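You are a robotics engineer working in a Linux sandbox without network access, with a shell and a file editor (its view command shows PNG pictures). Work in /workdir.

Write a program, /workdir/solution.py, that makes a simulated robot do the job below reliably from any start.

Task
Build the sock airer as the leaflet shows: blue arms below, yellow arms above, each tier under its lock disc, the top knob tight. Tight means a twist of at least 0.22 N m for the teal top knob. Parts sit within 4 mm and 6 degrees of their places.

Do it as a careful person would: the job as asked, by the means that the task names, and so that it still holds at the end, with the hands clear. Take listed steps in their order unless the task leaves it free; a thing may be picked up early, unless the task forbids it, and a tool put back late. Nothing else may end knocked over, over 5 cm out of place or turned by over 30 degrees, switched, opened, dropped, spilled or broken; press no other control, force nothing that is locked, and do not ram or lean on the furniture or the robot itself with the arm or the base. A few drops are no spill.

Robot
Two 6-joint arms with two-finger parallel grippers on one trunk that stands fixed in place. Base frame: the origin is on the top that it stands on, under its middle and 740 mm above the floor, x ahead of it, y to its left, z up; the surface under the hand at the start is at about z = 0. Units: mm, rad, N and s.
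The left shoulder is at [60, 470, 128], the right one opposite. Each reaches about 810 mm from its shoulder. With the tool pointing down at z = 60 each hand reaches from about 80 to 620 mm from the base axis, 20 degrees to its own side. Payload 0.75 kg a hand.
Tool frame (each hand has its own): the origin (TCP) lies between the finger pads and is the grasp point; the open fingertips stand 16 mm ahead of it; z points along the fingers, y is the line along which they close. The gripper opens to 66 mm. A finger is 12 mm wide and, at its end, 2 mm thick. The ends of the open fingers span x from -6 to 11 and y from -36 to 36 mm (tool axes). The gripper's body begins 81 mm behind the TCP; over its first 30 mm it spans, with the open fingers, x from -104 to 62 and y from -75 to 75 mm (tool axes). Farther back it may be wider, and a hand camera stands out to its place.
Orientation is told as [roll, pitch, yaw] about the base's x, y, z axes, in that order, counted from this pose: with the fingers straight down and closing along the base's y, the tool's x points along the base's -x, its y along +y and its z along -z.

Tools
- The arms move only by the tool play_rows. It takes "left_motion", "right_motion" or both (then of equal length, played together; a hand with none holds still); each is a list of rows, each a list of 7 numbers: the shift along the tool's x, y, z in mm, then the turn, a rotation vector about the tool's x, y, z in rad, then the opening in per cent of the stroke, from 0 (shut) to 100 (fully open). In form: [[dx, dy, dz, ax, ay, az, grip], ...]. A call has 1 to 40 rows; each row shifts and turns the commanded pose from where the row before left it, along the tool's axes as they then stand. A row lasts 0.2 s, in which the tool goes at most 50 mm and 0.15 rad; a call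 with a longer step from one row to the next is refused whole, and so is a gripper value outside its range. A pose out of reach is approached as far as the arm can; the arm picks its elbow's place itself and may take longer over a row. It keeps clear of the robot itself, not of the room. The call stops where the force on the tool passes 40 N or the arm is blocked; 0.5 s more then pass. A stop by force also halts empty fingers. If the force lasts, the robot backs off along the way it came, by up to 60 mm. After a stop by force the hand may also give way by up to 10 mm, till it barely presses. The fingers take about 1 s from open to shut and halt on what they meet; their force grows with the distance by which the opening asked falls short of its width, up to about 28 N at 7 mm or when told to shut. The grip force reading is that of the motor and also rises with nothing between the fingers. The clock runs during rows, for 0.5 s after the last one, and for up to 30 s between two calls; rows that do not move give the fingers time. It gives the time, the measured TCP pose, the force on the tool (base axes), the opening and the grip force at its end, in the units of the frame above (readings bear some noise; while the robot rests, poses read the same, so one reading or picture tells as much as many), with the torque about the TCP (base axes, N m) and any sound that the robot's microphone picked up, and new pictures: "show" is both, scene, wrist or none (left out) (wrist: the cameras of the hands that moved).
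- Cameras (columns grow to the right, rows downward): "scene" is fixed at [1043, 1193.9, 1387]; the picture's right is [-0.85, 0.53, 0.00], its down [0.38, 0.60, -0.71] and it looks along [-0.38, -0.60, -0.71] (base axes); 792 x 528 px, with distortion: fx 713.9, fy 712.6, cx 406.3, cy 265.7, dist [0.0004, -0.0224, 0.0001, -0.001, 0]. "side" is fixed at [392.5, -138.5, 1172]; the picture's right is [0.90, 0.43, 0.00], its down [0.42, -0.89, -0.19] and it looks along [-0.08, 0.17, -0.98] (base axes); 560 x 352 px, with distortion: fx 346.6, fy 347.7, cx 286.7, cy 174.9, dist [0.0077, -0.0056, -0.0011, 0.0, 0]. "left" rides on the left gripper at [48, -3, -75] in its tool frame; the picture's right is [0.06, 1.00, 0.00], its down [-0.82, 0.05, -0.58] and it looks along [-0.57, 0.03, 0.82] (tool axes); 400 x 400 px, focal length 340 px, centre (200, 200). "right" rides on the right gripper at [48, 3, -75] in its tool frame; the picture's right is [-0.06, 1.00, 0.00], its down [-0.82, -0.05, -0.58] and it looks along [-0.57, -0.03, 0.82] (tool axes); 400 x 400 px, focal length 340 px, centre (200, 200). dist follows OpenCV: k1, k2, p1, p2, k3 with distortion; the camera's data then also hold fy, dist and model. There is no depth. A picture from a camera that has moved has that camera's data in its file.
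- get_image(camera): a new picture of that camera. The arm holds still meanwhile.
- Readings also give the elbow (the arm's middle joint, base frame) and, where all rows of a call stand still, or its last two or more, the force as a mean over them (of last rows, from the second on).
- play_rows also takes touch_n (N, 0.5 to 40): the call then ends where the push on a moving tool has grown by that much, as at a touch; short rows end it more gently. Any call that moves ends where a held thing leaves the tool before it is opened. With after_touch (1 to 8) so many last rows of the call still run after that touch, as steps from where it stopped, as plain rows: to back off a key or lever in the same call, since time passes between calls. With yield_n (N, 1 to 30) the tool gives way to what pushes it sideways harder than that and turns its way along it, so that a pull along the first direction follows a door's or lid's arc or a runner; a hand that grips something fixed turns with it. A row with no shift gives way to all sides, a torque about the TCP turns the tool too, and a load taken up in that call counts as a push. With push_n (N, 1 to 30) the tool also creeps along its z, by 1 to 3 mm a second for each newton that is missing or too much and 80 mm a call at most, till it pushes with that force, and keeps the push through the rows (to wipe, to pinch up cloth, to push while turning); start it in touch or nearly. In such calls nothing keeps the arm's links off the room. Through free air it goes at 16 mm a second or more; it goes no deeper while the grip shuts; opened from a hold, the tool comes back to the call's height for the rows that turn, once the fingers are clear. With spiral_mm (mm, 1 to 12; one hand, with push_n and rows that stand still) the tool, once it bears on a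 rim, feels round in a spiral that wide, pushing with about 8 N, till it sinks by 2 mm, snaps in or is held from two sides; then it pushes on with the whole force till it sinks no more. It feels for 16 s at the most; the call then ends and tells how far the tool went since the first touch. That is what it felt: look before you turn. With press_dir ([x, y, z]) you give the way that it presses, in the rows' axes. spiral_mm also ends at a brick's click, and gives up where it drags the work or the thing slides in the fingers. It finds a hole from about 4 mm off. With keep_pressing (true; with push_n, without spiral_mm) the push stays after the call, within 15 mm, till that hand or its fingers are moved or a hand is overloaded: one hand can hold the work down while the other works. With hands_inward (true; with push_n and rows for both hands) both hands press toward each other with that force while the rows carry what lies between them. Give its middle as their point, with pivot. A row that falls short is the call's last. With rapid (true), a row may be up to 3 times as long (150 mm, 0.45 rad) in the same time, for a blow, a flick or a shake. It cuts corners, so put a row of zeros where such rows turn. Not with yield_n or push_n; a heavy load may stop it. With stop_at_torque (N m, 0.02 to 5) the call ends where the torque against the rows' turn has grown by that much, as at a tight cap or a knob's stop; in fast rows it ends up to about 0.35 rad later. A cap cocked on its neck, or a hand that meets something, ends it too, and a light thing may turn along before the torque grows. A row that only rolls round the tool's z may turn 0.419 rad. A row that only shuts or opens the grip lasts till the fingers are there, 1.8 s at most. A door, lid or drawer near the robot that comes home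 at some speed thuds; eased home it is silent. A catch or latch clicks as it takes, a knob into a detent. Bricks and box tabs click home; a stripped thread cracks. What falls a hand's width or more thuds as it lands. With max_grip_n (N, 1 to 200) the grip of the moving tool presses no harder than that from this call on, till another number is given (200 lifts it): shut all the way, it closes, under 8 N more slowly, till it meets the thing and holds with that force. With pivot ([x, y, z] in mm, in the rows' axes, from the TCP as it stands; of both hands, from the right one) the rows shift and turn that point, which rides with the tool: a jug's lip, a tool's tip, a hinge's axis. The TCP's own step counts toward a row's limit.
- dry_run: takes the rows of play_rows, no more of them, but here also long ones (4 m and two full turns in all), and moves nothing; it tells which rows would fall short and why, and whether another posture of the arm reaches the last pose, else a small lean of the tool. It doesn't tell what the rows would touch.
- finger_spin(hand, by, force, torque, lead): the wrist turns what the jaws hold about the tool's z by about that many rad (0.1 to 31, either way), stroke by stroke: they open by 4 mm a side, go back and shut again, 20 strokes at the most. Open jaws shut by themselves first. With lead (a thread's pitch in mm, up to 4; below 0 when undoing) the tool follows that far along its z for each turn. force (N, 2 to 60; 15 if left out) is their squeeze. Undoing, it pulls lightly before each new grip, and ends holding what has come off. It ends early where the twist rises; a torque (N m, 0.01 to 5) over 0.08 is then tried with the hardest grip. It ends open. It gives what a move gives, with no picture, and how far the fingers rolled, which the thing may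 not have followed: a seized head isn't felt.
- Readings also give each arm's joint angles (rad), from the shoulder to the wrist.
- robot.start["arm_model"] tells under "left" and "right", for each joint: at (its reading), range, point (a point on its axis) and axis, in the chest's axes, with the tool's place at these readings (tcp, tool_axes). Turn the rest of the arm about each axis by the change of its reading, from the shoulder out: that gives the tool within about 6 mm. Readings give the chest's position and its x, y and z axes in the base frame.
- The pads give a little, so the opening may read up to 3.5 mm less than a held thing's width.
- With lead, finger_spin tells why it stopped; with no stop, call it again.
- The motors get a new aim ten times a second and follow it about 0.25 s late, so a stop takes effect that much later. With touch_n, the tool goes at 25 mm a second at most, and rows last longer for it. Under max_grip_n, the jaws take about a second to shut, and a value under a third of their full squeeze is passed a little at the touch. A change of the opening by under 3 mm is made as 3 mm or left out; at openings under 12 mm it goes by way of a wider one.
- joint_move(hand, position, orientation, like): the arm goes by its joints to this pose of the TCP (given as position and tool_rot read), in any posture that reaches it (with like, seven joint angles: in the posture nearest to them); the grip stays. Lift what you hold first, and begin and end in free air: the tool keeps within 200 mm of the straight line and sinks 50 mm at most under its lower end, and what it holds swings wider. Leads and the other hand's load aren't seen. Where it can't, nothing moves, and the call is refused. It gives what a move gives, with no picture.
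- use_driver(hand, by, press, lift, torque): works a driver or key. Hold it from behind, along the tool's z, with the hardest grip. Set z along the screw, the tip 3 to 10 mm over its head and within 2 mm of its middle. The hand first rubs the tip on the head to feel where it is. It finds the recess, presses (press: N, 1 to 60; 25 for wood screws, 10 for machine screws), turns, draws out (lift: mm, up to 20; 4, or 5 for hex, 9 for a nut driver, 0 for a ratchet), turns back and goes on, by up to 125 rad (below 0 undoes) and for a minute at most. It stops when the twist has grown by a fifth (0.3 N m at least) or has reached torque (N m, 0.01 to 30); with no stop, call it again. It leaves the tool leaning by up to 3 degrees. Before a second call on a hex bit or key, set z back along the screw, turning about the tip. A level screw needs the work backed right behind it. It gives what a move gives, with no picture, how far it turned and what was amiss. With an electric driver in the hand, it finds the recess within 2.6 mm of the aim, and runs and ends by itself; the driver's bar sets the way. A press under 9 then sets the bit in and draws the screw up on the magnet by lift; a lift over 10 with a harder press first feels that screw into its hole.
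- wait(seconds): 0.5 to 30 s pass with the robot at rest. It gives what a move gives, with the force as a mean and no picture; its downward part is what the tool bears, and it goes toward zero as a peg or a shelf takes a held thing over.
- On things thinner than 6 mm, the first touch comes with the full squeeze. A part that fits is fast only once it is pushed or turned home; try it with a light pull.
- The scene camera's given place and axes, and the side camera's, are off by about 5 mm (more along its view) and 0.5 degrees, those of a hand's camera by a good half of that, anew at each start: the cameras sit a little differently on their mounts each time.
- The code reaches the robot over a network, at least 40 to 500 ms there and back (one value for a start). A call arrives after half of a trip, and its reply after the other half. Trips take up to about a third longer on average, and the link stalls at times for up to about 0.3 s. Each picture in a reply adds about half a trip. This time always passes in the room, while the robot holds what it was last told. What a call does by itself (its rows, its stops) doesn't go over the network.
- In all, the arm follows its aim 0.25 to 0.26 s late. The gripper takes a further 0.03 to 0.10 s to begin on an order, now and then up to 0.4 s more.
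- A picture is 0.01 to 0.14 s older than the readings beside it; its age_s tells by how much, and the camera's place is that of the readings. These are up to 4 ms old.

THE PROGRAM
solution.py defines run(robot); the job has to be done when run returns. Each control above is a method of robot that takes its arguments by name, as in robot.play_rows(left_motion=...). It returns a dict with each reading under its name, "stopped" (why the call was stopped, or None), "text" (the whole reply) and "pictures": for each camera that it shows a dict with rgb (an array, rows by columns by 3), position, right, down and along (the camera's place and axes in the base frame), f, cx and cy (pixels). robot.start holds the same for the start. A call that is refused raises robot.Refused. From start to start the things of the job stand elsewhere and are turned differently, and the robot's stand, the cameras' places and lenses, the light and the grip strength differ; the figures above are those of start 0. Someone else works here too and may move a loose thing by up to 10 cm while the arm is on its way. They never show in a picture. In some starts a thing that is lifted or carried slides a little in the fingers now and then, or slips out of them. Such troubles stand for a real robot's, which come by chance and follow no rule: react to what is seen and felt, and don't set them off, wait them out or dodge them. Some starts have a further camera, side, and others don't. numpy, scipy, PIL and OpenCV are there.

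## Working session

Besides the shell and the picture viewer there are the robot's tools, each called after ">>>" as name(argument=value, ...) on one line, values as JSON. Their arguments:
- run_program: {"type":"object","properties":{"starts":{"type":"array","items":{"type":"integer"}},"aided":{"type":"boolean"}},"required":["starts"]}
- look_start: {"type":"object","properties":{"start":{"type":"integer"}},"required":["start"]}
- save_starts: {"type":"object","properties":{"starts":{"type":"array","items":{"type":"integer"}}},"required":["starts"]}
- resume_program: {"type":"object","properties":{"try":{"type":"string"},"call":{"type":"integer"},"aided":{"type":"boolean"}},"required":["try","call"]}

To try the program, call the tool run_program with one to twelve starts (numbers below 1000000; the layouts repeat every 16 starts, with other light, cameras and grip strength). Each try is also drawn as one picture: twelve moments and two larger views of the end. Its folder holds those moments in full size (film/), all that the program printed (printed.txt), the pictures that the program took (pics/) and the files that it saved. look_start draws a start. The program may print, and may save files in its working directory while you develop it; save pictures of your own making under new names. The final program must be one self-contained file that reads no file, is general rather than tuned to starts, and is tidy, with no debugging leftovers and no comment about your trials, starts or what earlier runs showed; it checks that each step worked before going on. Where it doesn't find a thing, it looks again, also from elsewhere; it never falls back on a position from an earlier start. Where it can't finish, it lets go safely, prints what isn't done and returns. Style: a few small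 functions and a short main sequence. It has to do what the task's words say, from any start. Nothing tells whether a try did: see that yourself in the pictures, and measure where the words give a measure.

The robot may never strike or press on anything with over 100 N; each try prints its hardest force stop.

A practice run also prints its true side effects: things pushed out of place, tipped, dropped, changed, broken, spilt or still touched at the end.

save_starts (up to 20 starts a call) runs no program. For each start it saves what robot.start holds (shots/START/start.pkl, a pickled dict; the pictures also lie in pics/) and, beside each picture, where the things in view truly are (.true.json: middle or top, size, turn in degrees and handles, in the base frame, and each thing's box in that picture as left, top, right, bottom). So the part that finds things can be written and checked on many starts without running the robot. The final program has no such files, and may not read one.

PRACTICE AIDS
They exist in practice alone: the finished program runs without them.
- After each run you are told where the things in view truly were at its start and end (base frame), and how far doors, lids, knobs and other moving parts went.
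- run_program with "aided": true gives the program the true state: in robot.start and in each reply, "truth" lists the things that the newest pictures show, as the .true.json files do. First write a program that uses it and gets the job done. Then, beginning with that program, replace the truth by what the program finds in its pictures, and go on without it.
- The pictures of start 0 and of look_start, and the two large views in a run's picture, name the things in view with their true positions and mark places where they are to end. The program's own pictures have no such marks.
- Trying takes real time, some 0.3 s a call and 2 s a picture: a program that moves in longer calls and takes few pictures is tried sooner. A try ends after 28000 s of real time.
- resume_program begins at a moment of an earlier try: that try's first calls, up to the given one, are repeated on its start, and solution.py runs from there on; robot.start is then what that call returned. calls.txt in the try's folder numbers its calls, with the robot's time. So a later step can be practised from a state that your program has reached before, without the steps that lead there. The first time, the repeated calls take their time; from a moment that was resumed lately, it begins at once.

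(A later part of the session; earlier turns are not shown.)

```bash
cd /workdir && cat src/p1_math.py src/p2_shapes.py
```

```text
"""Builds the sock airer: foot, dish, long pole, hub, blue arms, disc, short pole, hub, yellow arms, disc, knob.

Units are mm and rad. A pose is a 4 x 4 matrix in the base frame.
"""
import contextlib
import functools
import itertools

import cv2
import numpy as np
from scipy.linalg import block_diag
from scipy.optimize import linear_sum_assignment
from scipy.sparse.csgraph import dijkstra
from scipy.spatial import ConvexHull
from scipy.spatial.transform import Rotation

DEG = np.pi / 180
SIXTH = np.pi / 3
X, Y, Z = np.eye(3)
norm, inv = np.linalg.norm, np.linalg.inv


class Trouble(Exception):
    """A step did not work."""


# ---------------------------------------------------------------- geometry

def skew(v):
    return np.array([[0, -v[2], v[1]], [v[2], 0, -v[0]], [-v[1], v[0], 0]])


def unit(v):
    return v / (norm(v, axis=-1, keepdims=True) + 1e-12)


def wrap(angle, period=2 * np.pi):
    return (angle + period / 2) % period - period / 2


def pose(place=(0, 0, 0), turn=(0, 0, 0)):
    """The pose at a place, turned by a rotation vector or matrix."""
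    T, turn = np.eye(4), np.asarray(turn, float)
    T[:3, :3] = turn if turn.ndim == 2 else cv2.Rodrigues(turn)[0]
    T[:3, 3] = place
    return T


def turn_of(T):
    return Rotation.from_matrix(T[:3, :3]).as_rotvec()


def yaw_of(T):
    return np.arctan2(T[1, 0] - T[0, 1], T[0, 0] + T[1, 1])


def moved(T, shift=(0, 0, 0), turn=(0, 0, 0)):
    """T, turned about its own origin and shifted, both in base axes."""
    return pose(T[:3, 3] + shift, pose(turn=turn)[:3, :3] @ T[:3, :3])


def raised(T, height):
    T = np.array(T)
    T[..., 2, 3] += height
    return T


def level(T):
    """The base frame's axes in the frame of T."""
    return pose(turn=T[:3, :3].T)


def between(A, B, share):
    return moved(A, share * (B[:3, 3] - A[:3, 3]), share * turn_of(B @ inv(A)))


def gap(A, B):
    """Distance and angle between two poses."""
    return norm(A[:3, 3] - B[:3, 3]), norm(turn_of(B @ inv(A)))


def apply(T, points):
    """Points moved by a pose, or by each of many."""
    return np.asarray(points) @ T[..., :3, :3].swapaxes(-1, -2) + (T[:3, 3] if T.ndim == 2 else T[..., None, :3, 3])


def lever(offset):
    """Carries a small shift and turn over to a point at this offset."""
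    return np.block([[np.eye(3), -skew(offset)], [np.zeros((3, 3)), np.eye(3)]])


def both(T):
    """Turns a small shift and turn from the axes of T into base axes."""
    return np.kron(np.eye(2), T[:3, :3])


def axes_pose(place, x, y, z):
    return pose(place, Rotation.from_matrix(np.array([x, y, z], float).T).as_matrix())


def spin(axis, angles):
    """Rotation matrices about the x (0), y (1) or z (2) axis for an array of angles."""
    R = np.zeros(np.shape(angles) + (3, 3))
    i, j = (axis + 1) % 3, (axis + 2) % 3
    R[..., axis, axis] = 1
    R[..., i, i] = R[..., j, j] = np.cos(angles)
    R[..., j, i] = np.sin(angles)
    R[..., i, j] = -np.sin(angles)
    return R


# ---------------------------------------------------------------- shapes of the parts

def line(a, b, step=2.5):
    """Points along an edge, each with the edge's direction."""
    a, b = np.array(a, float), np.array(b, float)
    count = max(2, int(norm(b - a) / step))
    share = np.arange(1, count + 1)[:, None] / (count + 1)
    return np.c_[a + share * (b - a), np.tile(unit(b - a), (count, 1))]


def loop(corners, step=2.5):
    return np.vstack([line(corners[i - 1], corners[i], step) for i in range(len(corners))])


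def ring(radius, z, count=48):
    a = np.arange(count) * 2 * np.pi / count
    return np.c_[radius * np.cos(a), radius * np.sin(a), np.full(count, z), -np.sin(a), np.cos(a), 0 * a]


def hexagon(flats, z):
    a = (np.arange(6) + 0.5) * SIXTH
    return np.c_[np.cos(a) * flats / 3 ** 0.5, np.sin(a) * flats / 3 ** 0.5, np.full(6, z)]


def hex_bar(flats, z0, z1):
    return np.vstack([line(a, b, 5) for a, b in zip(hexagon(flats, z0), hexagon(flats, z1))])


class Solid:
    """An upright block, or a prism of some radius round an upright line. If drawn, its outline counts as an edge."""

    def __init__(self, low, high, radius=0.0, sides=4, drawn=False):
        self.middle, self.half = np.add(high, low) / 2, np.subtract(high, low) / 2
        self.radius, self.sides, self.drawn = radius, sides, drawn
        around = ring(1, 0, sides)[:, :3]
        normals = np.vstack([around, Z, -Z])
        inset = np.r_[np.full(sides, radius * (np.cos(np.pi / sides) if sides > 6 else 1)), 0, 0]
        self.faces = np.c_[normals, normals @ self.middle + abs(normals) @ self.half + inset]
        corners = ring(radius, 0, int(8 + radius / 2))[:, :3] if radius else self.half * [[1, 1, 0], [-1, 1, 0], [-1, -1, 0], [1, -1, 0]]
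        rim = corners if radius else np.vstack([corners, loop(corners, 14)[:, :3]])
        self.skin = np.vstack([self.middle + rim + z * Z for z in np.linspace(-1, 1, 2 + int(self.half[2] / 12)) * self.half[2]])

    def distance(self, points):
        x, y, z = np.moveaxis(abs(points - self.middle) - self.half, -1, 0)
        side = np.hypot(x.clip(0), y.clip(0)) + np.maximum(x, y).clip(None, 0) - self.radius
        return np.hypot(side.clip(0), z.clip(0)) + np.maximum(side, z).clip(None, 0)

    def hides(self, points, eye):
        room = self.faces[:, 3] - 0.15 - points @ self.faces[:, :3].T
        rate = (eye - points) @ self.faces[:, :3].T + 1e-9
        return np.where(rate < 0, room / rate, 0).max(-1).clip(0) < np.where(rate > 0, room / rate, 1).min(-1).clip(None, 1)

    def outline(self, eye):
        eye = eye - self.middle
        if self.radius:
            turns = np.arctan2(eye[1], eye[0]) + np.arccos(min(1, self.radius / norm(eye[:2]))) * np.array([1, -1])
            feet = self.middle + spin(2, turns) @ X * self.radius
            return [line(foot - self.half, foot + self.half, 4) for foot in feet]
        edges = []
        for (i, j), (a, b) in itertools.product(((0, 1), (0, 2), (1, 2)), itertools.product((1, -1), repeat=2)):
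            if (a * eye[i] > self.half[i]) != (b * eye[j] > self.half[j]):
                corner, along = np.zeros(3), self.half * np.eye(3)[3 - i - j]
                corner[[i, j]] = a * self.half[i], b * self.half[j]
                edges.append(line(self.middle + corner - along, self.middle + corner + along, 0.8 + norm(along) / 35))
        return edges


def drum(radius, z0, z1, drawn=False, sides=32, at=(0, 0)):
    return Solid((*at, z0), (*at, z1), radius, sides, drawn)


class Shape:
    """A part's sharp edges and solids, its colour, the turn after which it looks the same, its width and height at the grip,
    its bore, and solids that show only from the side."""

    def __init__(self, edges, solids, colour=None, period=0.0, width=0.0, grip=0.0, bore=0.0, flanks=()):
        self.edges, self.solids, self.colour, self.period = edges, solids, colour, period
        self.width, self.grip, self.bore, self.flanks = width, grip, bore, list(flanks)
        self.skin = np.vstack([solid.skin for solid in solids])
        self.top, self.size = self.skin[:, 2].max(), norm(self.skin[:, :2], axis=1).max()

    def outline(self, eye):
        """Its edges as seen from the eye; of a shape without sharp edges, only those against the background."""
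        drawn = [solid for solid in self.solids if solid.drawn] + self.flanks * int(unit(eye - self.solids[0].middle)[2] < 0.5)
        edges = np.vstack(self.edges + [edge for solid in drawn for edge in solid.outline(eye)])
        return edges if self.edges else edges[~self.hides(edges[:, :3] + 40 * unit(edges[:, :3] - eye), eye)]

    def distance(self, points):
        return np.min([solid.distance(points) for solid in self.solids], 0)

    def hides(self, points, eye):
        """Which points it hides from the eye."""
        rise = (eye - points)[..., 2:]
        passes = [norm((points + (eye - points) * ((z - points[..., 2:]) / rise).clip(0))[..., :2], axis=-1) for z in (0, self.top)]
        return np.any([solid.hides(points, eye) for solid in self.solids], 0) & (np.max(passes, 0) >= self.bore)


def arm_shape(length, colour):
    """An arm, from the middle of its tab's root: the bar, the tab, and the row of pegs."""
    solids = [Solid((-5.8, -4.85, -1.9), (length - 5.8, 4.85, 9.8), drawn=True), Solid((-5.8, -4, -20.5), (5.8, 4, -1), drawn=True),
              Solid((26, -3.5, -44), (length - 12, 3.5, -6))]
    pegs = [Solid((x - 3.6, -5, -43.5), (x + 3.6, 5, -26)) for x in range(34, length, 46)]
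    return Shape([], solids, colour, 2 * np.pi, 9, 4.5, flanks=pegs)


def pole_shape(body, hexed, tip):
    solids = [drum(13, 0, body), drum(6.6, body, hexed - 2, sides=6), drum(4, hexed - 2, hexed + tip - 0.5, tip > 0)]
    edges = [ring(13, body, 48), hex_bar(13.9, body, hexed - 3.5), loop(hexagon(13.9, hexed - 3.5), 1.5), loop(hexagon(10.8, hexed), 1.0)]
    return Shape(edges + [ring(3.1, hexed + tip, 24)] * (tip > 0), solids, None, SIXTH, 13.3, hexed - 18, flanks=solids[:1])


SLOT = np.array([[12.9, -4.05, 24], [24.8, -4.05, 24], [24.8, 4.05, 24], [12.9, 4.05, 24]])
FOOT = Shape([ring(90, 18, 160), ring(14.2, 34, 48), hex_bar(13.3, 34, 56), loop(hexagon(10.8, 62), 0.9)],
             [drum(90, 0, 18), drum(15, 22, 33), drum(6.5, 30, 60, sides=6)], 'pale', SIXTH, 13.3, 45)
DISH = Shape([ring(100, 14, 140), ring(16.5, 30, 48)], [drum(100, 0, 13.5), drum(16.4, 0, 30)], 'teal', 0, 41, 16, 15.5)
LONG_POLE, SHORT_POLE = pole_shape(115, 189, 0), pole_shape(87, 131, 12)
HUB = Shape([ring(28.7, 24), loop(hexagon(14.2, 24)), np.vstack([loop(SLOT @ spin(2, k * SIXTH).T) for k in range(6)])],
            [drum(28.7, 0, 24, True)], 'pale', SIXTH, 57.4, 12)
DISC = Shape([ring(28.6, 10, 64), ring(9.9, 10, 32)], [drum(29, 0, 9.5, True)], 'pale', 0, 58, 0)
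KNOB = Shape([ring(16.2, 19, 64), ring(16.4, 5, 64)], [drum(16.3, 5, 19, True), drum(10, 0, 5)], 'teal', 0, 32, 10)
BLUE_ARM, YELLOW_ARM = arm_shape(144, 'blue'), arm_shape(98, 'yellow')
FINGERTIP = Shape([line((-2, 0, 16.5), (8.2, 0, 16.5), 0.7), line((-2, 0, 16.5), (-16.1, 4.1, -20), 2), line((8.2, 1.5, 16.5), (11.2, 8.6, 1.5), 1)],
                  [drum(1, 0, 1)])
HOLDER = Shape([loop(np.array([[65, 35, 16], [-65, 35, 16], [-65, -35, 16], [65, -35, 16]]))], [Solid((-65, -35, 0), (65, 35, 16))], 'wood', np.pi)
PLINTH = drum(116, 0, 85)
UNSEEN = Shape([], [Solid((-150, -650, 0), (600, 650, 205))])
ROOM = Shape([], [Solid((-900, -900, -50), (900, 900, 0)), drum(48, 0, 130), Solid((-400, -330, 0), (-125, 330, 110)),
                  Solid((-400, -330, 0), (-175, 330, 220)), Solid((-400, -330, 0), (-220, 330, 330))]
             + [drum(31, z - 40, z + 40, at=(17 - 0.28 * z, 0)) for z in range(160, 700, 80)]
             + [drum(radius, 0, top, at=(60, y)) for y in (470, -470) for radius, top in ((115, 25), (75, 170))])
```

```bash
cd /workdir && cat src/p3_world.py
```

```text
# ---------------------------------------------------------------- what is known of the world

class Belief:
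    """One Gaussian over the errors of the arms and cameras and the poses of all things."""

    def __init__(self):
        self.mean, self.cov, self.things, self.fixtures = np.zeros(0), np.zeros((0, 0)), [], []

    def add(self, spread):
        start = len(self.mean)
        self.mean, self.cov = np.pad(self.mean, (0, len(spread))), np.pad(self.cov, (0, len(spread)))
        index = np.arange(start, len(self.mean))
        self.forget(index, spread)
        return index

    def forget(self, index, spread):
        self.mean[index] = self.cov[index] = self.cov[:, index] = 0
        self.cov[index, index] = np.square(spread)

    def blur(self, index, spread, keep=1.0):
        self.mean[index] *= keep
        self.cov[index] *= keep
        self.cov[:, index] *= keep
        self.cov[index, index] += np.square(spread)

    def state(self):
        return self.mean.copy(), self.cov.copy()

    def go_back(self, state):
        self.mean, self.cov = (a.copy() for a in state)

    def near(self, a, b, reach):
        """The things that, seen from above, come within reach of the line from a to b."""
        way = (b - a)[:2]
        places = np.array([thing.place()[:2] for thing in self.things]).reshape(-1, 2) - a[:2]
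        far = norm(places - np.outer(np.clip(places @ way / (way @ way + 1e-9), 0, 1), way), axis=1)
        return [thing for thing, off in zip(self.things, far) if off < reach + thing.shape.size + 30]


class Fixture:
    """Something that only stands in the way."""

    def __init__(self, shape, T=np.eye(4)):
        self.shape, self.pose = shape, T.copy


def clear_of(mask, pixels):
    """Which pixels lie in the picture and outside the mask."""
    ok = ((pixels > 2) & (pixels < np.array(mask.shape[::-1]) - 3)).all(-1)
    ok[ok] = ~mask[pixels[ok][:, 1].astype(int), pixels[ok][:, 0].astype(int)]
    return ok


def spread(mm, degrees):
    return np.r_[np.broadcast_to(mm, 3), np.broadcast_to(degrees, 3) * DEG]


class Thing:
    """A rigid thing that stands in the room or rides on a parent (a hand or another thing)."""

    def __init__(self, belief, name, shape, local, doubt, parent=None):
        self.belief, self.name, self.shape, self.parent, self.base = belief, name, shape, parent, local
        self.index, self.vote, self.score, self.failures = belief.add(doubt), 0.0, (0, 0), 0
        self.hold, self.homes, self.rest, self.strokes = np.eye(4), [], None, []

    def local(self):
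        error = self.belief.mean[self.index]
        return self.base @ pose(error[:3], error[3:])

    def pose(self):
        return self.parent.pose() @ self.local() if self.parent else self.local()

    def place(self):
        return self.pose()[:3, 3]

    def entries(self):
        """Carries a small shift and turn in the thing's own axes over to its entries of the belief."""
        turn = self.belief.mean[self.index[3:]]
        return block_diag(pose(turn=turn)[:3, :3], pose(turn=turn / 2)[:3, :3])

    def suppose(self, T):
        """Sets the belief's mean so that the thing is at T."""
        error = inv(self.base) @ self.local() @ inv(self.pose()) @ T
        self.belief.mean[self.index] = np.r_[error[:3, 3], turn_of(error)]

    def slope(self):
        """How the belief's entries shift and turn this thing."""
        T, J = self.pose(), np.zeros((6, len(self.belief.mean)))
        if self.parent:
            J = lever(T[:3, 3] - self.parent.pose()[:3, 3]) @ self.parent.slope()
        J[:, self.index] += both(T) @ self.entries().T
        return J

    def put(self, local, doubt, parent=None, about=np.eye(4)):
        self.base, self.parent = local, parent
        self.belief.forget(self.index, 0)
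        self.loosen(doubt, about)

    def loosen(self, doubt, about=np.eye(4)):
        """Adds doubt, given in the axes of a pose in the thing's own frame."""
        shifts = self.entries() @ lever(-about[:3, 3]) @ both(about) * doubt
        self.belief.cov[np.ix_(self.index, self.index)] += shifts @ shifts.T


class Camera(Thing):
    """A hand's camera."""

    def __init__(self, hand, picture):
        mount = inv(hand.aim) @ axes_pose(picture['position'], picture['right'], picture['down'], picture['along'])
        super().__init__(hand.belief, hand.side, None, mount, spread([2, 2, 3.2], 0.35), hand)
        self.focal, self.centre, self.size = picture['f'], np.array([picture['cx'], picture['cy']]) - 0.5, picture['rgb'].shape[:2]
        self.tints = []

    def project(self, points, eye):
        local = (points - eye[..., None, :3, 3]) @ eye[..., :3, :3]
        return local[..., :2] / np.maximum(local[..., 2:], 1) * self.focal + self.centre

    def cover(self, bodies, margin=11):
        """The mask of convex bodies that are given by points in the tool's frame."""
        mask = np.zeros(self.size, np.uint8)
        for points in bodies:
            cv2.fillConvexPoly(mask, cv2.convexHull(self.project(points, self.local()).clip(-9e3, 9e3).astype(np.int32)), 1)
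        return cv2.dilate(mask, np.ones((margin, margin))) > 0


class View:
    """A hand camera's picture, and the fitting of the things' edges to it."""

    def __init__(self, picture, camera, mask):
        self.camera, self.belief, self.rgb, self.mask = camera, camera.belief, picture['rgb'], mask
        self.image = cv2.GaussianBlur(self.rgb.astype(np.float32), (0, 0), 0.7)
        self.project, self.borders = camera.project, {}

    def border(self, shape):
        """How much an edge counts at each pixel: that of a rounded shape lies where its colour ends, not at shading within it."""
        if shape not in self.borders:
            self.borders[shape] = np.ones(self.mask.shape, np.float32)
            if not shape.edges:
                own, block = (cv2.blur(likeness(self, shape.colour), (3, 3)) > 0.3).astype(np.float32), np.ones((7, 7))
                self.borders[shape] = 0.5 + 0.5 * cv2.dilate(own, block) - cv2.erode(own, block)
        return self.borders[shape]

    def sample(self, pixels, image=None):
        pixels = pixels.astype(np.float32)
        return cv2.remap(self.image if image is None else image, pixels[..., 0], pixels[..., 1], cv2.INTER_LINEAR,
                         borderMode=cv2.BORDER_REPLICATE)

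    def outline(self, thing, T=None):
        """The thing's visible edge points: in its own frame, as pixels, and their normals in the picture."""
        eye, T = self.camera.pose(), thing.pose() if T is None else T
        edges = thing.shape.outline(apply(inv(T), eye[:3, 3]))
        edges = edges[clear_of(self.mask, self.project(apply(T, edges[:, :3]), eye))]
        for other in self.belief.near(T[:3, 3], eye[:3, 3], thing.shape.size):
            back = inv(T if other is thing else other.pose())
            edges = edges[~other.shape.hides(apply(back @ T, edges[:, :3]), apply(back, eye[:3, 3]))]
        edges = edges[np.unique(self.project(apply(T, edges[:, :3]), eye) // 2.5 @ [1, 1000], return_index=True)[1]]
        points = apply(T, edges[:, :3])
        pixels = self.project(points, eye)
        along = unit(self.project(points + 0.1 * edges[:, 3:] @ T[:3, :3].T, eye) - pixels)
        return edges[:, :3], pixels, np.c_[along[:, 1], -along[:, 0]]

    def edges(self, shape, pixels, normals, reach):
        """How far along its normal each point lies from an edge in the picture, and how clear that edge is."""
        steps = np.arange(-reach - 1, reach + 1.01, 0.5)
        across = pixels[:, None] + steps[:, None] * normals[:, None]
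        profile = sum(self.sample(across + side * normals[:, None, ::-1] * [-1, 1]) for side in (-1, 0, 1)) / 3
        profile = 2.5 * profile - 1.5 * profile.mean(-1, keepdims=True)
        slope, steps = norm(profile[:, 2:] - profile[:, :-2], axis=2), steps[2:-2]
        before, middle, after = slope[:, :-2], slope[:, 1:-1], slope[:, 2:]
        peaks = ((middle >= before) & (middle > after)) * self.sample(across[:, 2:-2], self.border(shape))
        score = peaks * np.sqrt(middle) * np.exp(-0.5 * (steps / reach) ** 2)
        best = np.arange(len(pixels)), score.argmax(1)
        bend = np.minimum(before[best] - 2 * middle[best] + after[best], -1e-6)
        offset = steps[best[1]] + 0.25 * np.clip((before[best] - after[best]) / bend, -1, 1)
        return offset, np.clip((middle[best] - 3) / 8, 0, 1) * (score[best] > 0)

    def match(self, thing):
        """The share of the thing's visible edge points that lie on edges of the picture, and their number."""
        local, pixels, normals = self.outline(thing)
        if len(pixels) < 8:
            return 0.0, len(pixels)
        offset, clear = self.edges(thing.shape, pixels, normals, 3)
        offset = offset * np.sign(((pixels - pixels.mean(0)) * normals).sum(1))
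        offset = offset - np.clip(np.median(offset), -0.7, 0.7)
        scale = self.camera.focal / norm(apply(thing.pose(), local) - self.camera.place(), axis=1)
        tinted = np.mean(self.sample(pixels[:, None], self.border(thing.shape)) > 0.6)
        return np.mean((abs(offset) < 0.6 + 0.3 * scale) * clear) * min(1, 0.3 + 2 * tinted), len(pixels)

    def evidence(self, thing, local, targets, normals, clear, width):
        """Normal equations that pull a thing's edge points onto their targets."""
        eye, T = self.camera.pose(), thing.pose()
        points = apply(T, local)
        pixels = self.project(points, eye)
        miss = ((targets - pixels) * normals).sum(1)
        rate = np.stack([((self.project(points + 0.01 * axis, eye) - pixels) * normals).sum(1) * 100 for axis in (X, Y, Z)], 1)
        swell = np.sign(((pixels - pixels.mean(0)) * normals).sum(1)) * (0.2 + 0.2 * norm(rate, axis=1))
        rate = np.c_[rate, np.cross(points - points.mean(0), rate), swell]
        weight = clear / (1 + (miss / width) ** 2) ** 2 / 0.7 ** 2
        firm, pull = rate.T @ (rate * weight[:, None]), rate.T @ (weight * miss)
        sight = points.mean(0) - eye[:3, 3]
        along, far = np.outer(unit(sight), unit(sight)), (norm(sight) / 150) ** 2
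        floor = np.diag(np.r_[spread(0.15, 0.2), 1] ** 2)
        floor[:3, :3] += along * (0.7 * far) ** 2
        floor[3:6, 3:6] += (np.eye(3) - along) * (0.9 * DEG * far) ** 2
        soften = inv(np.eye(7) + firm @ floor)[:6]
        J = lever(points.mean(0) - T[:3, 3]) @ thing.slope() - lever(points.mean(0) - eye[:3, 3]) @ self.camera.slope()
        return J.T @ soften @ firm[:, :6] @ J, J.T @ soften @ pull

    def fit(self, things, prior, reaches, first=()):
        """Moves the belief's mean to where the things fit the picture; returns the information gained."""
        belief, firm = self.belief, np.zeros_like(self.belief.cov)
        for reach in reaches:
            pairs, first = list(first), ()
            for thing in things if not pairs else ():
                local, pixels, normals = self.outline(thing)
                if len(local) >= 8:
                    offset, clear = self.edges(thing.shape, pixels, normals, reach)
                    pairs.append((thing, local, pixels + offset[:, None] * normals, normals, clear, 0.35 * reach))
            for _ in range(2 if pairs else 0):
                firm, pull = (sum(part) for part in zip(*[self.evidence(*pair) for pair in pairs]))
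                pull = pull + firm @ (belief.mean - prior)
                belief.mean = prior + belief.cov @ np.linalg.solve(np.eye(len(prior)) + firm @ belief.cov, pull)
        return firm

    def doubt(self, thing):
        """How unsure the thing's place in the picture is (pixels), and poses that cover the doubt about its turn and distance."""
        eye, T = self.camera.pose(), thing.pose()
        J = both(T).T @ (thing.slope() - lever(T[:3, 3] - eye[:3, 3]) @ self.camera.slope())
        cov, eye = J @ self.belief.cov @ J.T, inv(T) @ eye
        middle = thing.shape.outline(eye[:3, 3])[:, :3].mean(0)
        sight, place = middle - eye[:3, 3], lever(middle)[:3] @ cov @ lever(middle)[:3].T
        pixels = np.sqrt(np.linalg.eigvalsh(eye[:3, :2].T @ place @ eye[:3, :2])[-1]) * self.camera.focal / norm(sight)
        variances, axes = np.linalg.eigh(cov[3:, 3:])
        spans, step = np.minimum(2.5 * np.sqrt(variances), np.where(abs(axes[2]) > 0.7, min(thing.shape.period, SIXTH) / 2, 1)), 5 * DEG
        spans = np.r_[spans, 2.5 / np.sqrt(sight @ inv(place) @ sight)]
        while np.prod(2 * (spans // step) + 1) > 200:
            step *= 1.1
        grid = np.array(list(itertools.product(*[np.arange(-n, n + 1) for n in spans // step])))
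        pivot = cov[:3, 3:] @ inv(cov[3:, 3:]) if thing.parent else skew(middle)
        return pixels, [(steps, T @ pose(pivot @ turn + steps[3] * step * sight, turn)) for steps, turn in zip(grid, grid[:, :3] @ axes.T * step)]

    def guesses(self, thing, within):
        """The best poses for the thing within its doubt, each with its edge points and their targets."""
        pixels_off, poses = self.doubt(thing)
        span = min(3 * pixels_off, within)
        step = max(1.5, span / 20)
        blurred = cv2.GaussianBlur(self.image, (0, 0), 0.6 * step)
        slopes = [cv2.Sobel(blurred, -1, *d) * (step / 12) * (self.border(thing.shape) * ~self.mask)[..., None] for d in ((1, 0), (0, 1))]
        grid = np.arange(-(span // step), span // step + 1) * step
        shifts, found = np.stack(np.meshgrid(grid, grid), -1).reshape(-1, 2), []
        for steps, T in poses:
            local, pixels, normals = (a[::1 + len(a) // 200] for a in self.outline(thing, T))
            if len(local) < 8:
                continue
            gx, gy = (self.sample(pixels + shifts[:, None], slope) for slope in slopes)
            on, off = gx * normals[:, :1] + gy * normals[:, 1:], gx * normals[:, 1:] - gy * normals[:, :1]
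            score = (norm(on, axis=2).clip(0, 8) - norm(off, axis=2).clip(0, 8)).mean(1)
            score *= np.exp(-0.02 * (norm(shifts, axis=1) / pixels_off) ** 2)
            found += [(score[i], np.r_[shifts[i] / step, 1.3 * steps], T, local, pixels + shifts[i], normals) for i in np.argsort(-score)[:12]]
        kept = []
        for guess in sorted(found, key=lambda g: -g[0]):
            if len(kept) < 2 + len(poses) ** 0.4 and all(norm(guess[1] - other[1]) > 2.5 for other in kept):
                kept.append(guess)
        return [(T, [(thing, local, targets, normals, np.ones(len(local)), 1e3)]) for _, _, T, local, targets, normals in kept]

    def see(self, things, least=0.45, within=60):
        """Updates the belief with each of the things that the picture shows; returns those."""
        belief, seen = self.belief, []
        for thing in things:
            thing.score = 0, 0
            if len(self.outline(thing)[0]) < 20:
                continue
            prior, tries = belief.mean.copy(), []
            starts = [((3,), thing.pose(), ())] + [((22, 12), thing.pose(), ())] * (not thing.shape.edges)
            for reaches, T, guess in starts + [((3,), *guess) for guess in self.guesses(thing, within)]:
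                belief.mean = prior.copy()
                thing.suppose(T)
                firm = self.fit([thing], prior, (*reaches, 4, 3, 2, 2), guess)
                change = belief.mean - prior
                surprise = change @ np.linalg.solve(belief.cov + 1e-12 * np.eye(len(prior)), change)
                share, count = self.match(thing)
                tries.append((share - 0.003 * surprise, count, belief.mean, firm))
            score, count, mean, firm = max(tries, key=lambda t: t[0] * min(1, t[1] / 30))
            belief.mean = prior
            thing.score = score, count
            if score >= least and count >= 20:
                cov = np.linalg.solve(np.eye(len(prior)) + belief.cov @ firm, belief.cov)
                belief.mean, belief.cov = mean, (cov + cov.T) / 2
                seen.append(thing)
        return seen
```

```bash
cd /workdir && cat src/p4_hand.py src/p5_plan.py
```

```text
# ---------------------------------------------------------------- the arms

DOWN = np.diag([-1.0, 1.0, -1.0])
FINGER = np.array([[x, y, z] for xs, ys, z in (((-2, 8.2), (0, 1.5), 16.5), ((-20, 17.5), (5, 24), -30), ((-30, 23), (8, 37), -58))
                   for x in xs for y in ys], float)
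JOINT_WEIGHT = np.array([450, 450, 330, 150, 200, 100])
SLACK = spread(0.9, 0.2)
ARM_DOUBT = np.r_[np.array([1.5, 0.6, 0.6, 3, 2.2, 3.5]) * DEG, spread(4, 0.4), 1.5, 1.5, 1.5, 0.3 * DEG, SLACK]


class Linkage:
    """The arm's joints: waist, shoulder, elbow, forearm roll, wrist pitch, wrist roll."""

    def __init__(self, start, side):
        model = start['arm_model'][side]
        point = np.array(model['point'])
        self.shoulder = point[1] + start['chest position']
        self.upper, self.fore, self.tool = norm(point[3] - point[1]), norm(point[5] - point[3]), norm(model['tcp'] - point[5])
        outward = np.cross(model['axis'][1], Z)
        self.crook = np.arctan2((point[3] - point[1]) @ outward, (point[3] - point[1]) @ Z) - model['at'][1]
        self.low, self.high = np.array(model['range'])[[0, 1, 3, 4, 5, 6]].T

    def chain(self, q):
        """Elbow, wrist, the tool's pose and the six joint axes, for one or many postures."""
        q = np.asarray(q, float)
        waist = spin(2, q[..., 0])
        fore = waist @ spin(1, q[..., 1] + q[..., 2])
        rolled = fore @ spin(2, q[..., 3])
        R = rolled @ spin(1, q[..., 4]) @ spin(2, q[..., 5])
        elbow = self.shoulder + self.upper * (waist @ spin(1, q[..., 1] + self.crook))[..., 2]
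        wrist = elbow + self.fore * fore[..., 2]
        T = np.zeros(q.shape[:-1] + (4, 4))
        T[..., :3, :3], T[..., :3, 3], T[..., 3, 3] = R, wrist + self.tool * R[..., 2], 1
        return elbow, wrist, T, np.stack([waist[..., 2], waist[..., 1], waist[..., 1], fore[..., 2], rolled[..., 1], R[..., 2]], -1)

    def forward(self, q):
        return self.chain(q)[2]

    def jacobian(self, q):
        elbow, wrist, T, axes = self.chain(q)
        return np.vstack([np.cross(axes.T, T[:3, 3] - [self.shoulder, self.shoulder, elbow, wrist, wrist, wrist]).T, axes])

    def inverse(self, T):
        """The elbow-up posture for one or many poses; the arm is stretched out where it falls short."""
        to = T[..., :3, 3] - self.tool * T[..., :3, 2] - self.shoulder
        far = norm(to, axis=-1)
        bend = np.arccos(np.clip((far ** 2 - self.upper ** 2 - self.fore ** 2) / (2 * self.upper * self.fore), -1, 1))
        lean = np.arctan2(norm(to[..., :2], axis=-1), to[..., 2]) - np.arctan2(self.fore * np.sin(bend), self.upper + self.fore * np.cos(bend))
        waist = np.arctan2(to[..., 1], to[..., 0])
        W = spin(1, -lean - bend) @ spin(2, -waist) @ T[..., :3, :3]
        return np.stack([waist, lean - self.crook, bend + self.crook, np.arctan2(W[..., 1, 2], W[..., 0, 2]),
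                         np.arccos(W[..., 2, 2].clip(-1, 1)), np.arctan2(W[..., 2, 1], -W[..., 2, 0])], -1)

    def margin(self, q):
        """How far (rad) postures stay from the joints' ends and from a straight elbow or wrist."""
        low = np.maximum(self.low, [-9, -9, self.crook + 0.2, -9, 0.15, -9])
        return np.minimum(q - low, self.high - q).min(-1)


class Hand:
    """One arm with its gripper and camera. Poses are true ones: the arm's own errors are learnt and allowed for."""

    def __init__(self, robot, belief, side):
        self.robot, self.belief, self.side = robot, belief, side
        self.links, self.index = Linkage(robot.start, side), belief.add(ARM_DOUBT)
        self.motors, self.held, self.other, self.parked, self.stick = None, None, None, False, np.zeros((2, 6))
        self.read(robot.start)
        self.aim, self.aim_known, self.opening = self.links.forward(self.motors), False, self.width
        self.camera = Camera(self, robot.start['pictures'][side])

    def read(self, reply):
        T = pose(reply[self.side + '_position'], Rotation.from_euler('xyz', reply[self.side + '_tool_rot']).as_matrix() @ DOWN)
        motors = self.links.inverse(T)
        if self.motors is not None:
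            keep = np.exp(-norm((motors - self.motors) * [3, 3, 3, 1.5, 1.5, 0.7]))
            self.stick *= keep ** 0.3
            self.belief.blur(self.index[-6:], SLACK * np.sqrt(1 - keep ** 2), keep)
        self.motors, self.width, self.reply = motors, reply[self.side + '_grip_width'], reply
        self.force, self.torque = np.array(reply[self.side + '_force']), np.array(reply[self.side + '_ft_torque'])

    def flex(self, q):
        """How the errors of the mount and the links, and the slack, shift and turn the tool."""
        elbow, wrist, T, axes = self.links.chain(q)
        out = T[:3, 3] - self.links.shoulder
        lengths = np.pad(np.c_[unit(elbow - self.links.shoulder), unit(wrist - elbow), axes[:, 1]], ((0, 3), (0, 0)))
        sag = lever(out)[:, 3:] @ axes[:, 1] * (norm((wrist - self.links.shoulder)[:2]) - 400) / 200
        return np.c_[lever(out), lengths, sag, np.eye(6)]

    def pose(self):
        errors = self.belief.mean[self.index]
        if getattr(self, 'known', (None,))[0] != (errors.tobytes(), self.motors.tobytes()):
            q = self.motors + errors[:6]
            flex = self.flex(q) @ errors[6:]
            self.known = (errors.tobytes(), self.motors.tobytes()), moved(self.links.forward(q), flex[:3], flex[3:])
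        return self.known[1].copy()

    def slope(self):
        q, J = self.motors + self.belief.mean[self.index[:6]], np.zeros((6, len(self.belief.mean)))
        J[:, self.index] = np.c_[self.links.jacobian(q), self.flex(q)]
        return J

    def motors_for(self, T):
        errors = self.belief.mean[self.index]
        flex = self.flex(self.links.inverse(T)) @ errors[6:]
        return self.links.inverse(moved(T, -flex[:3], -flex[3:])) - errors[:6]

    def as_read(self, postures):
        """The tool's poses as the motors would read them, from the foot of the arm; it holds best near that foot."""
        foot = self.links.shoulder * [1, 1, 0]
        T = pose(foot + [120, -90 * np.sign(foot[1]), 65], DOWN)
        return pose(-foot) @ self.links.forward(postures + self.motors_for(T) - self.links.inverse(T))

    def lag(self, q):
        """How far each joint stays off its aim when it has last moved up (row 0) or down (row 1)."""
        out = norm((self.links.chain(q)[1] - self.links.shoulder)[:2])
        return np.array([[-2.7, 0.023 * out - 4.9, 0, -3, -3, -3], [3, 0.08 * out - 4.2, 14, 3, 3, 3]]) / 1000 + self.stick

    def rows(self, aims):
        """Rows that take the commanded pose through these aims; the robot rounds them, so they are given rounded."""
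        rows = []
        for aim in aims:
            start = self.aim
            far, angle = gap(start, aim)
            count = int(max(far / 48, angle / 0.145)) + 1
            for k in range(count):
                step = inv(self.aim) @ between(start, aim, (k + 1) / count)
                shift, turn = step[:3, 3].round(1), turn_of(step).round(4)
                self.aim = self.aim @ pose(shift, turn)
                rows.append([float(v) for v in (*shift, *turn, np.clip(self.opening / 0.66, 0, 100))])
        return rows

    def play(self, aims, **options):
        """Plays the aims; returns why the robot stopped, if it did."""
        lead, rows = self.links.inverse(self.aim) - self.motors, self.rows(aims)
        for k in range(0, len(rows), 40):
            self.read(self.robot.play_rows(**{self.side + '_motion': rows[k:k + 40]}, **options))
            if self.reply['stopped'] or 'out of reach' in self.reply['text']:
                self.aim, self.aim_known = self.links.forward(self.motors + lead), False
                if self.held and 'left the tool' in self.reply['text']:
                    raise Trouble('the %s has slipped out' % self.held.name)
                return self.reply['stopped'] or 'out of reach'
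        return None

    def follow(self, path, learn=0.0, **options):
        """Takes the tool through these poses, aiming each joint beyond its friction; one that need not move is left alone."""
        postures = np.array([self.motors] + [self.motors_for(T) for T in path])
        idle = abs(postures - self.motors).max(0) * JOINT_WEIGHT < 0.35
        aims, way, rest = [], np.sign(postures[-1] - postures[0]), self.links.inverse(self.aim)
        for last, q in zip(postures, postures[1:]):
            way = np.where(abs(q - last) > 3e-4, np.sign(q - last), way)
            aims.append(np.where(idle, rest, q - np.where(way > 0, *self.lag(q))))
        stopped = self.play(self.links.forward(aims), **options)
        if not stopped:
            self.stick += learn * np.clip(self.motors - q, -0.008, 0.008) * np.array([way > 0, way < 0]) * ~idle
        return stopped

    def glide(self, T, step=25, learn=0.0, via=None):
        """Goes straight to a pose, or by way of another, slowing down towards the end."""
        stops, path = [self.pose()] + [via] * (via is not None) + [T], []
        for start, end in zip(stops, stops[1:]):
            far, angle = gap(start, end)
            count = int(1.5 * max(far / step, angle / 0.1)) + 3
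            path += [between(start, end, share) for share in np.sin(np.linspace(0, np.pi / 2, count + 1)[1:])]
        return self.follow(path, learn)

    def miss(self, T, point=(0, 0, 0)):
        """How far a point of the tool's frame is from where it would be with the tool at T."""
        return apply(self.pose(), point) - apply(T, point)

    def reach(self, T, within=1.0, step=25, point=(0, 0, 0), height=0.3):
        """Goes to a pose in free air, and comes down to it anew until the point is there; its height counts for less."""
        run_up = moved(T, 8 * Z + 2.5 * unit(np.cross(T[:3, 3] - self.links.shoulder, Z)))
        for attempt in range(6):
            if self.glide(T, step, 0.4 if attempt == 0 else 0.6, run_up if attempt else None) not in (None, 'out of reach'):
                raise Trouble('the %s hand met something' % self.side)
            note('      reach', attempt, within, self.miss(T, point))
            if norm(self.miss(T, point) * [1, 1, height]) < within + 0.12 * attempt and gap(self.pose(), T)[1] < DEG:
                return

    def jump(self, T):
        """A move by the joints in free air, after which the commanded pose is known again."""
        aim = self.links.forward(self.motors_for(T))
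        angles = Rotation.from_matrix(aim[:3, :3] @ DOWN).as_euler('xyz')
        try:
            self.read(self.robot.joint_move(hand=self.side, position=aim[:3, 3].tolist(), orientation=angles.tolist()))
        except self.robot.Refused as refusal:
            raise Trouble('the %s hand cannot move: %s' % (self.side, refusal))
        self.aim, self.aim_known = aim, True

    def grip(self, opening, **options):
        self.opening = opening
        self.play([self.aim] * 2, **options)

    def fingers(self):
        """Each finger's corners in the tool's frame."""
        return [(FINGER + self.width / 2 * Y) * [1, side, 1] for side in (1, -1)]

    def look(self):
        """A picture; the fingertips in it tell how the camera sits, till that is known."""
        view = View(self.robot.get_image(camera=self.side)['pictures'][self.side], self.camera, np.zeros(self.camera.size, bool))
        if self.belief.cov[self.camera.index, self.camera.index].max() > 0.7 and not self.held:
            view.see([Thing(self.belief, 'finger', FINGERTIP, np.diag([1, side, 1, 1]) @ pose(self.width / 2 * Y), spread(0.15, 0.1), self)
                      for side in (1, -1)], 0.75)
        view.mask = self.camera.cover(self.fingers())
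        return view

# ---------------------------------------------------------------- finding room to move

FINGER_BALLS = np.array([[2.5, 1, 13, 3], [8.5, 1, 13, 3], [1, 4, 3, 5], [9, 4, 3, 5], [-2, 8, -10, 7], [11, 8, -10, 7],
                         [-6, 14, -27, 11], [12, 14, -27, 11], [-10, 19, -50, 15], [20, 19, -50, 15]], float)
BODY_BALLS = np.array([[x, y, -95, 23] for x in (-14, 12) for y in (-56, -28, 0, 28, 56)]
                      + [[44, 0, -90, 20], [-50, 0, -118, 20], [-86, 0, -114, 33], [0, 0, -140, 48], [0, 0, -195, 45]], float)
CHANCE = np.random.default_rng(0)


def tool_turn(yaw, lean):
    """The tool pointing down with its x along this yaw, and its body leaning away from its x."""
    return spin(2, yaw + np.pi) @ spin(1, lean) @ DOWN


def clearance(hand, postures, opening, skip=(), load=True):
    """How far the arm, its gripper and what it holds stay from everything else, for each posture."""
    elbow, wrist, T, _ = hand.links.chain(postures)
    balls = np.vstack([(FINGER_BALLS + [0, opening / 2, 0, 0]) * [1, side, 1, 1] for side in (1, -1)] + [BODY_BALLS])
    allowed = (PLINTH.distance(apply(hand.as_read(postures), balls[:, :3])) - balls[:, 3]).min(1)
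    if hand.held and load:
        balls = np.vstack([balls, np.pad(apply(hand.held.local(), hand.held.shape.skin), ((0, 0), (0, 1)))])
    forearm = np.moveaxis(np.linspace(elbow, wrist, 6)[:-1], 0, 1)
    points = np.concatenate([apply(T, balls[:, :3]), forearm], 1)
    radii = np.broadcast_to(np.r_[balls[:, 3], np.full(5, 42)], points.shape[:2])
    room = np.full(points.shape[:2], 40.0)
    for thing in hand.belief.things + hand.belief.fixtures:
        if thing is not hand.held and thing not in skip:
            local, skin = apply(inv(thing.pose()), points), thing.shape.skin
            close = (np.maximum(local - skin.max(0), skin.min(0) - local).max(-1) < radii + 40)
            room[close] = np.minimum(room[close], thing.shape.distance(local[close]) - radii[close])
    return np.minimum(room.min(1), allowed)


def between_postures(a, b, step):
    return np.linspace(a, b, 2 + int(norm((b - a) * JOINT_WEIGHT) / step))


def route(hand, goal):
    """Postures that lead to the goal in straight joint moves, well clear of everything, or None."""
    links = hand.links
    ends = np.array([links.inverse(hand.pose()), goal])
    opening = max(hand.width, hand.opening)
    tight = clearance(hand, ends, opening)

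    def free(postures, wanted):
        away = norm((postures[:, None] - ends) * JOINT_WEIGHT, axis=2)
        return clearance(hand, postures, opening) > np.minimum(wanted, (tight + 0.12 * away).min(1)) - 2

    if free(between_postures(*ends, 20), 22).all():
        return ends[1:]
    for count, wanted in ((150, 22), (600, 22), (600, 17), (900, 12)):
        share = CHANCE.uniform(-0.4, 1.4, (count, 1)).clip(0, 1)
        shake = CHANCE.normal(size=(count, 6)) * [0.25, 0.3, 0.3, 0.2, 0.25, 0.5] * CHANCE.uniform(0.15, 1.2, (count, 1))
        shake[:, 4] -= shake[:, 1] + shake[:, 2]
        vias = ends[0] + share * (ends[1] - ends[0]) + shake
        vias = vias[(links.margin(vias) > 0.05) & (links.forward(vias)[:, 2, 2] < -0.4)]
        nodes = np.vstack([ends, vias[free(vias, wanted)]])
        cost, sound = norm((nodes[:, None] - nodes) * JOINT_WEIGHT, axis=2) + 80, set()
        for _ in range(count * 2):
            _, before = dijkstra(cost, indices=1, return_predecessors=True)
            path = [0]
            while path[-1] > 1 or path == [0]:
                path.append(before[path[-1]])
            if path[-1] < 0:
                break
            for a, b in zip(path, path[1:]):
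                if (a, b) not in sound and not free(between_postures(nodes[a], nodes[b], 20), wanted).all():
                    cost[a, b] = cost[b, a] = np.inf
                    break
                sound.add((a, b))
            else:
                return nodes[path[1:]]
    return None


def travel(hand, T):
    """Takes the tool to a pose through free air."""
    if not hand.other.parked:
        park(hand.other)
    hand.parked = False
    vias = route(hand, hand.links.inverse(T))
    if vias is None:
        raise Trouble('no free way for the %s hand' % hand.side)
    for via in vias:
        start = hand.links.inverse(hand.pose())
        count = 2 + int(max(norm((via - start) * JOINT_WEIGHT) / 40, abs(via - start).max() / 0.1))
        share = (1 - np.cos(np.linspace(0, np.pi, count + 1)[1:, None])) / 2
        if hand.follow(hand.links.forward(start + share * (via - start))) not in (None, 'out of reach'):
            raise Trouble('the %s hand met something' % hand.side)


def park(hand):
    hand.other.parked, was = True, hand.other.parked
    travel(hand, pose(hand.links.shoulder + [250, 0, 170], DOWN))
    if not hand.aim_known:
        hand.jump(hand.pose())
    hand.parked, hand.other.parked = True, was


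def strain(hand, poses, opening, least, **options):
    """A cost for standing at each pose: it grows near the arm's limits and near things, and is infinite beyond them."""
    postures = hand.links.inverse(poses)
    margin = hand.links.margin(postures)
    cost, ok = np.full(len(poses), np.inf), (margin > 0.03) & (poses[:, 2, 2] < -0.55)
    if ok.any():
        room = clearance(hand, postures[ok], opening, **options)
        cost[ok] = np.where(room > least, 2 * np.exp(-margin[ok] / 0.12) + np.exp(-(room - least) / 5), np.inf)
    return cost


def look_at(hand, point, far, slant=0.0, heading=None):
    """A picture of a point from this far and about this slant from above, the camera on the side of the heading."""
    yaw, lean = (a.ravel() for a in np.meshgrid(np.arange(24) * 15 * DEG, np.arange(-30, 50, 7.5) * DEG))
    poses, mount = np.tile(np.eye(4), (len(yaw), 1, 1)), hand.camera.local()
    poses[:, :3, :3] = tool_turn(yaw, lean)
    sight = mount[:3, :3] @ unit(np.array([0, -0.12, 1]))
    poses[:, :3, 3] = point - poses[:, :3, :3] @ (mount[:3, 3] + far * sight)
    hand.opening = 0 if hand.held else 66
    cost = strain(hand, poses, 66, 25) + 4 * abs(np.arccos(-(poses[:, :3, :3] @ sight)[:, 2]) - slant)
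    if heading is None:
        cost += norm((hand.links.inverse(poses) - hand.motors) * JOINT_WEIGHT, axis=1) / 400
    else:
        cost += abs(wrap(yaw - heading))
    if np.isinf(cost.min()):
        raise Trouble('no place to look from')
    travel(hand, poses[cost.argmin()])
    return hand.look()
```

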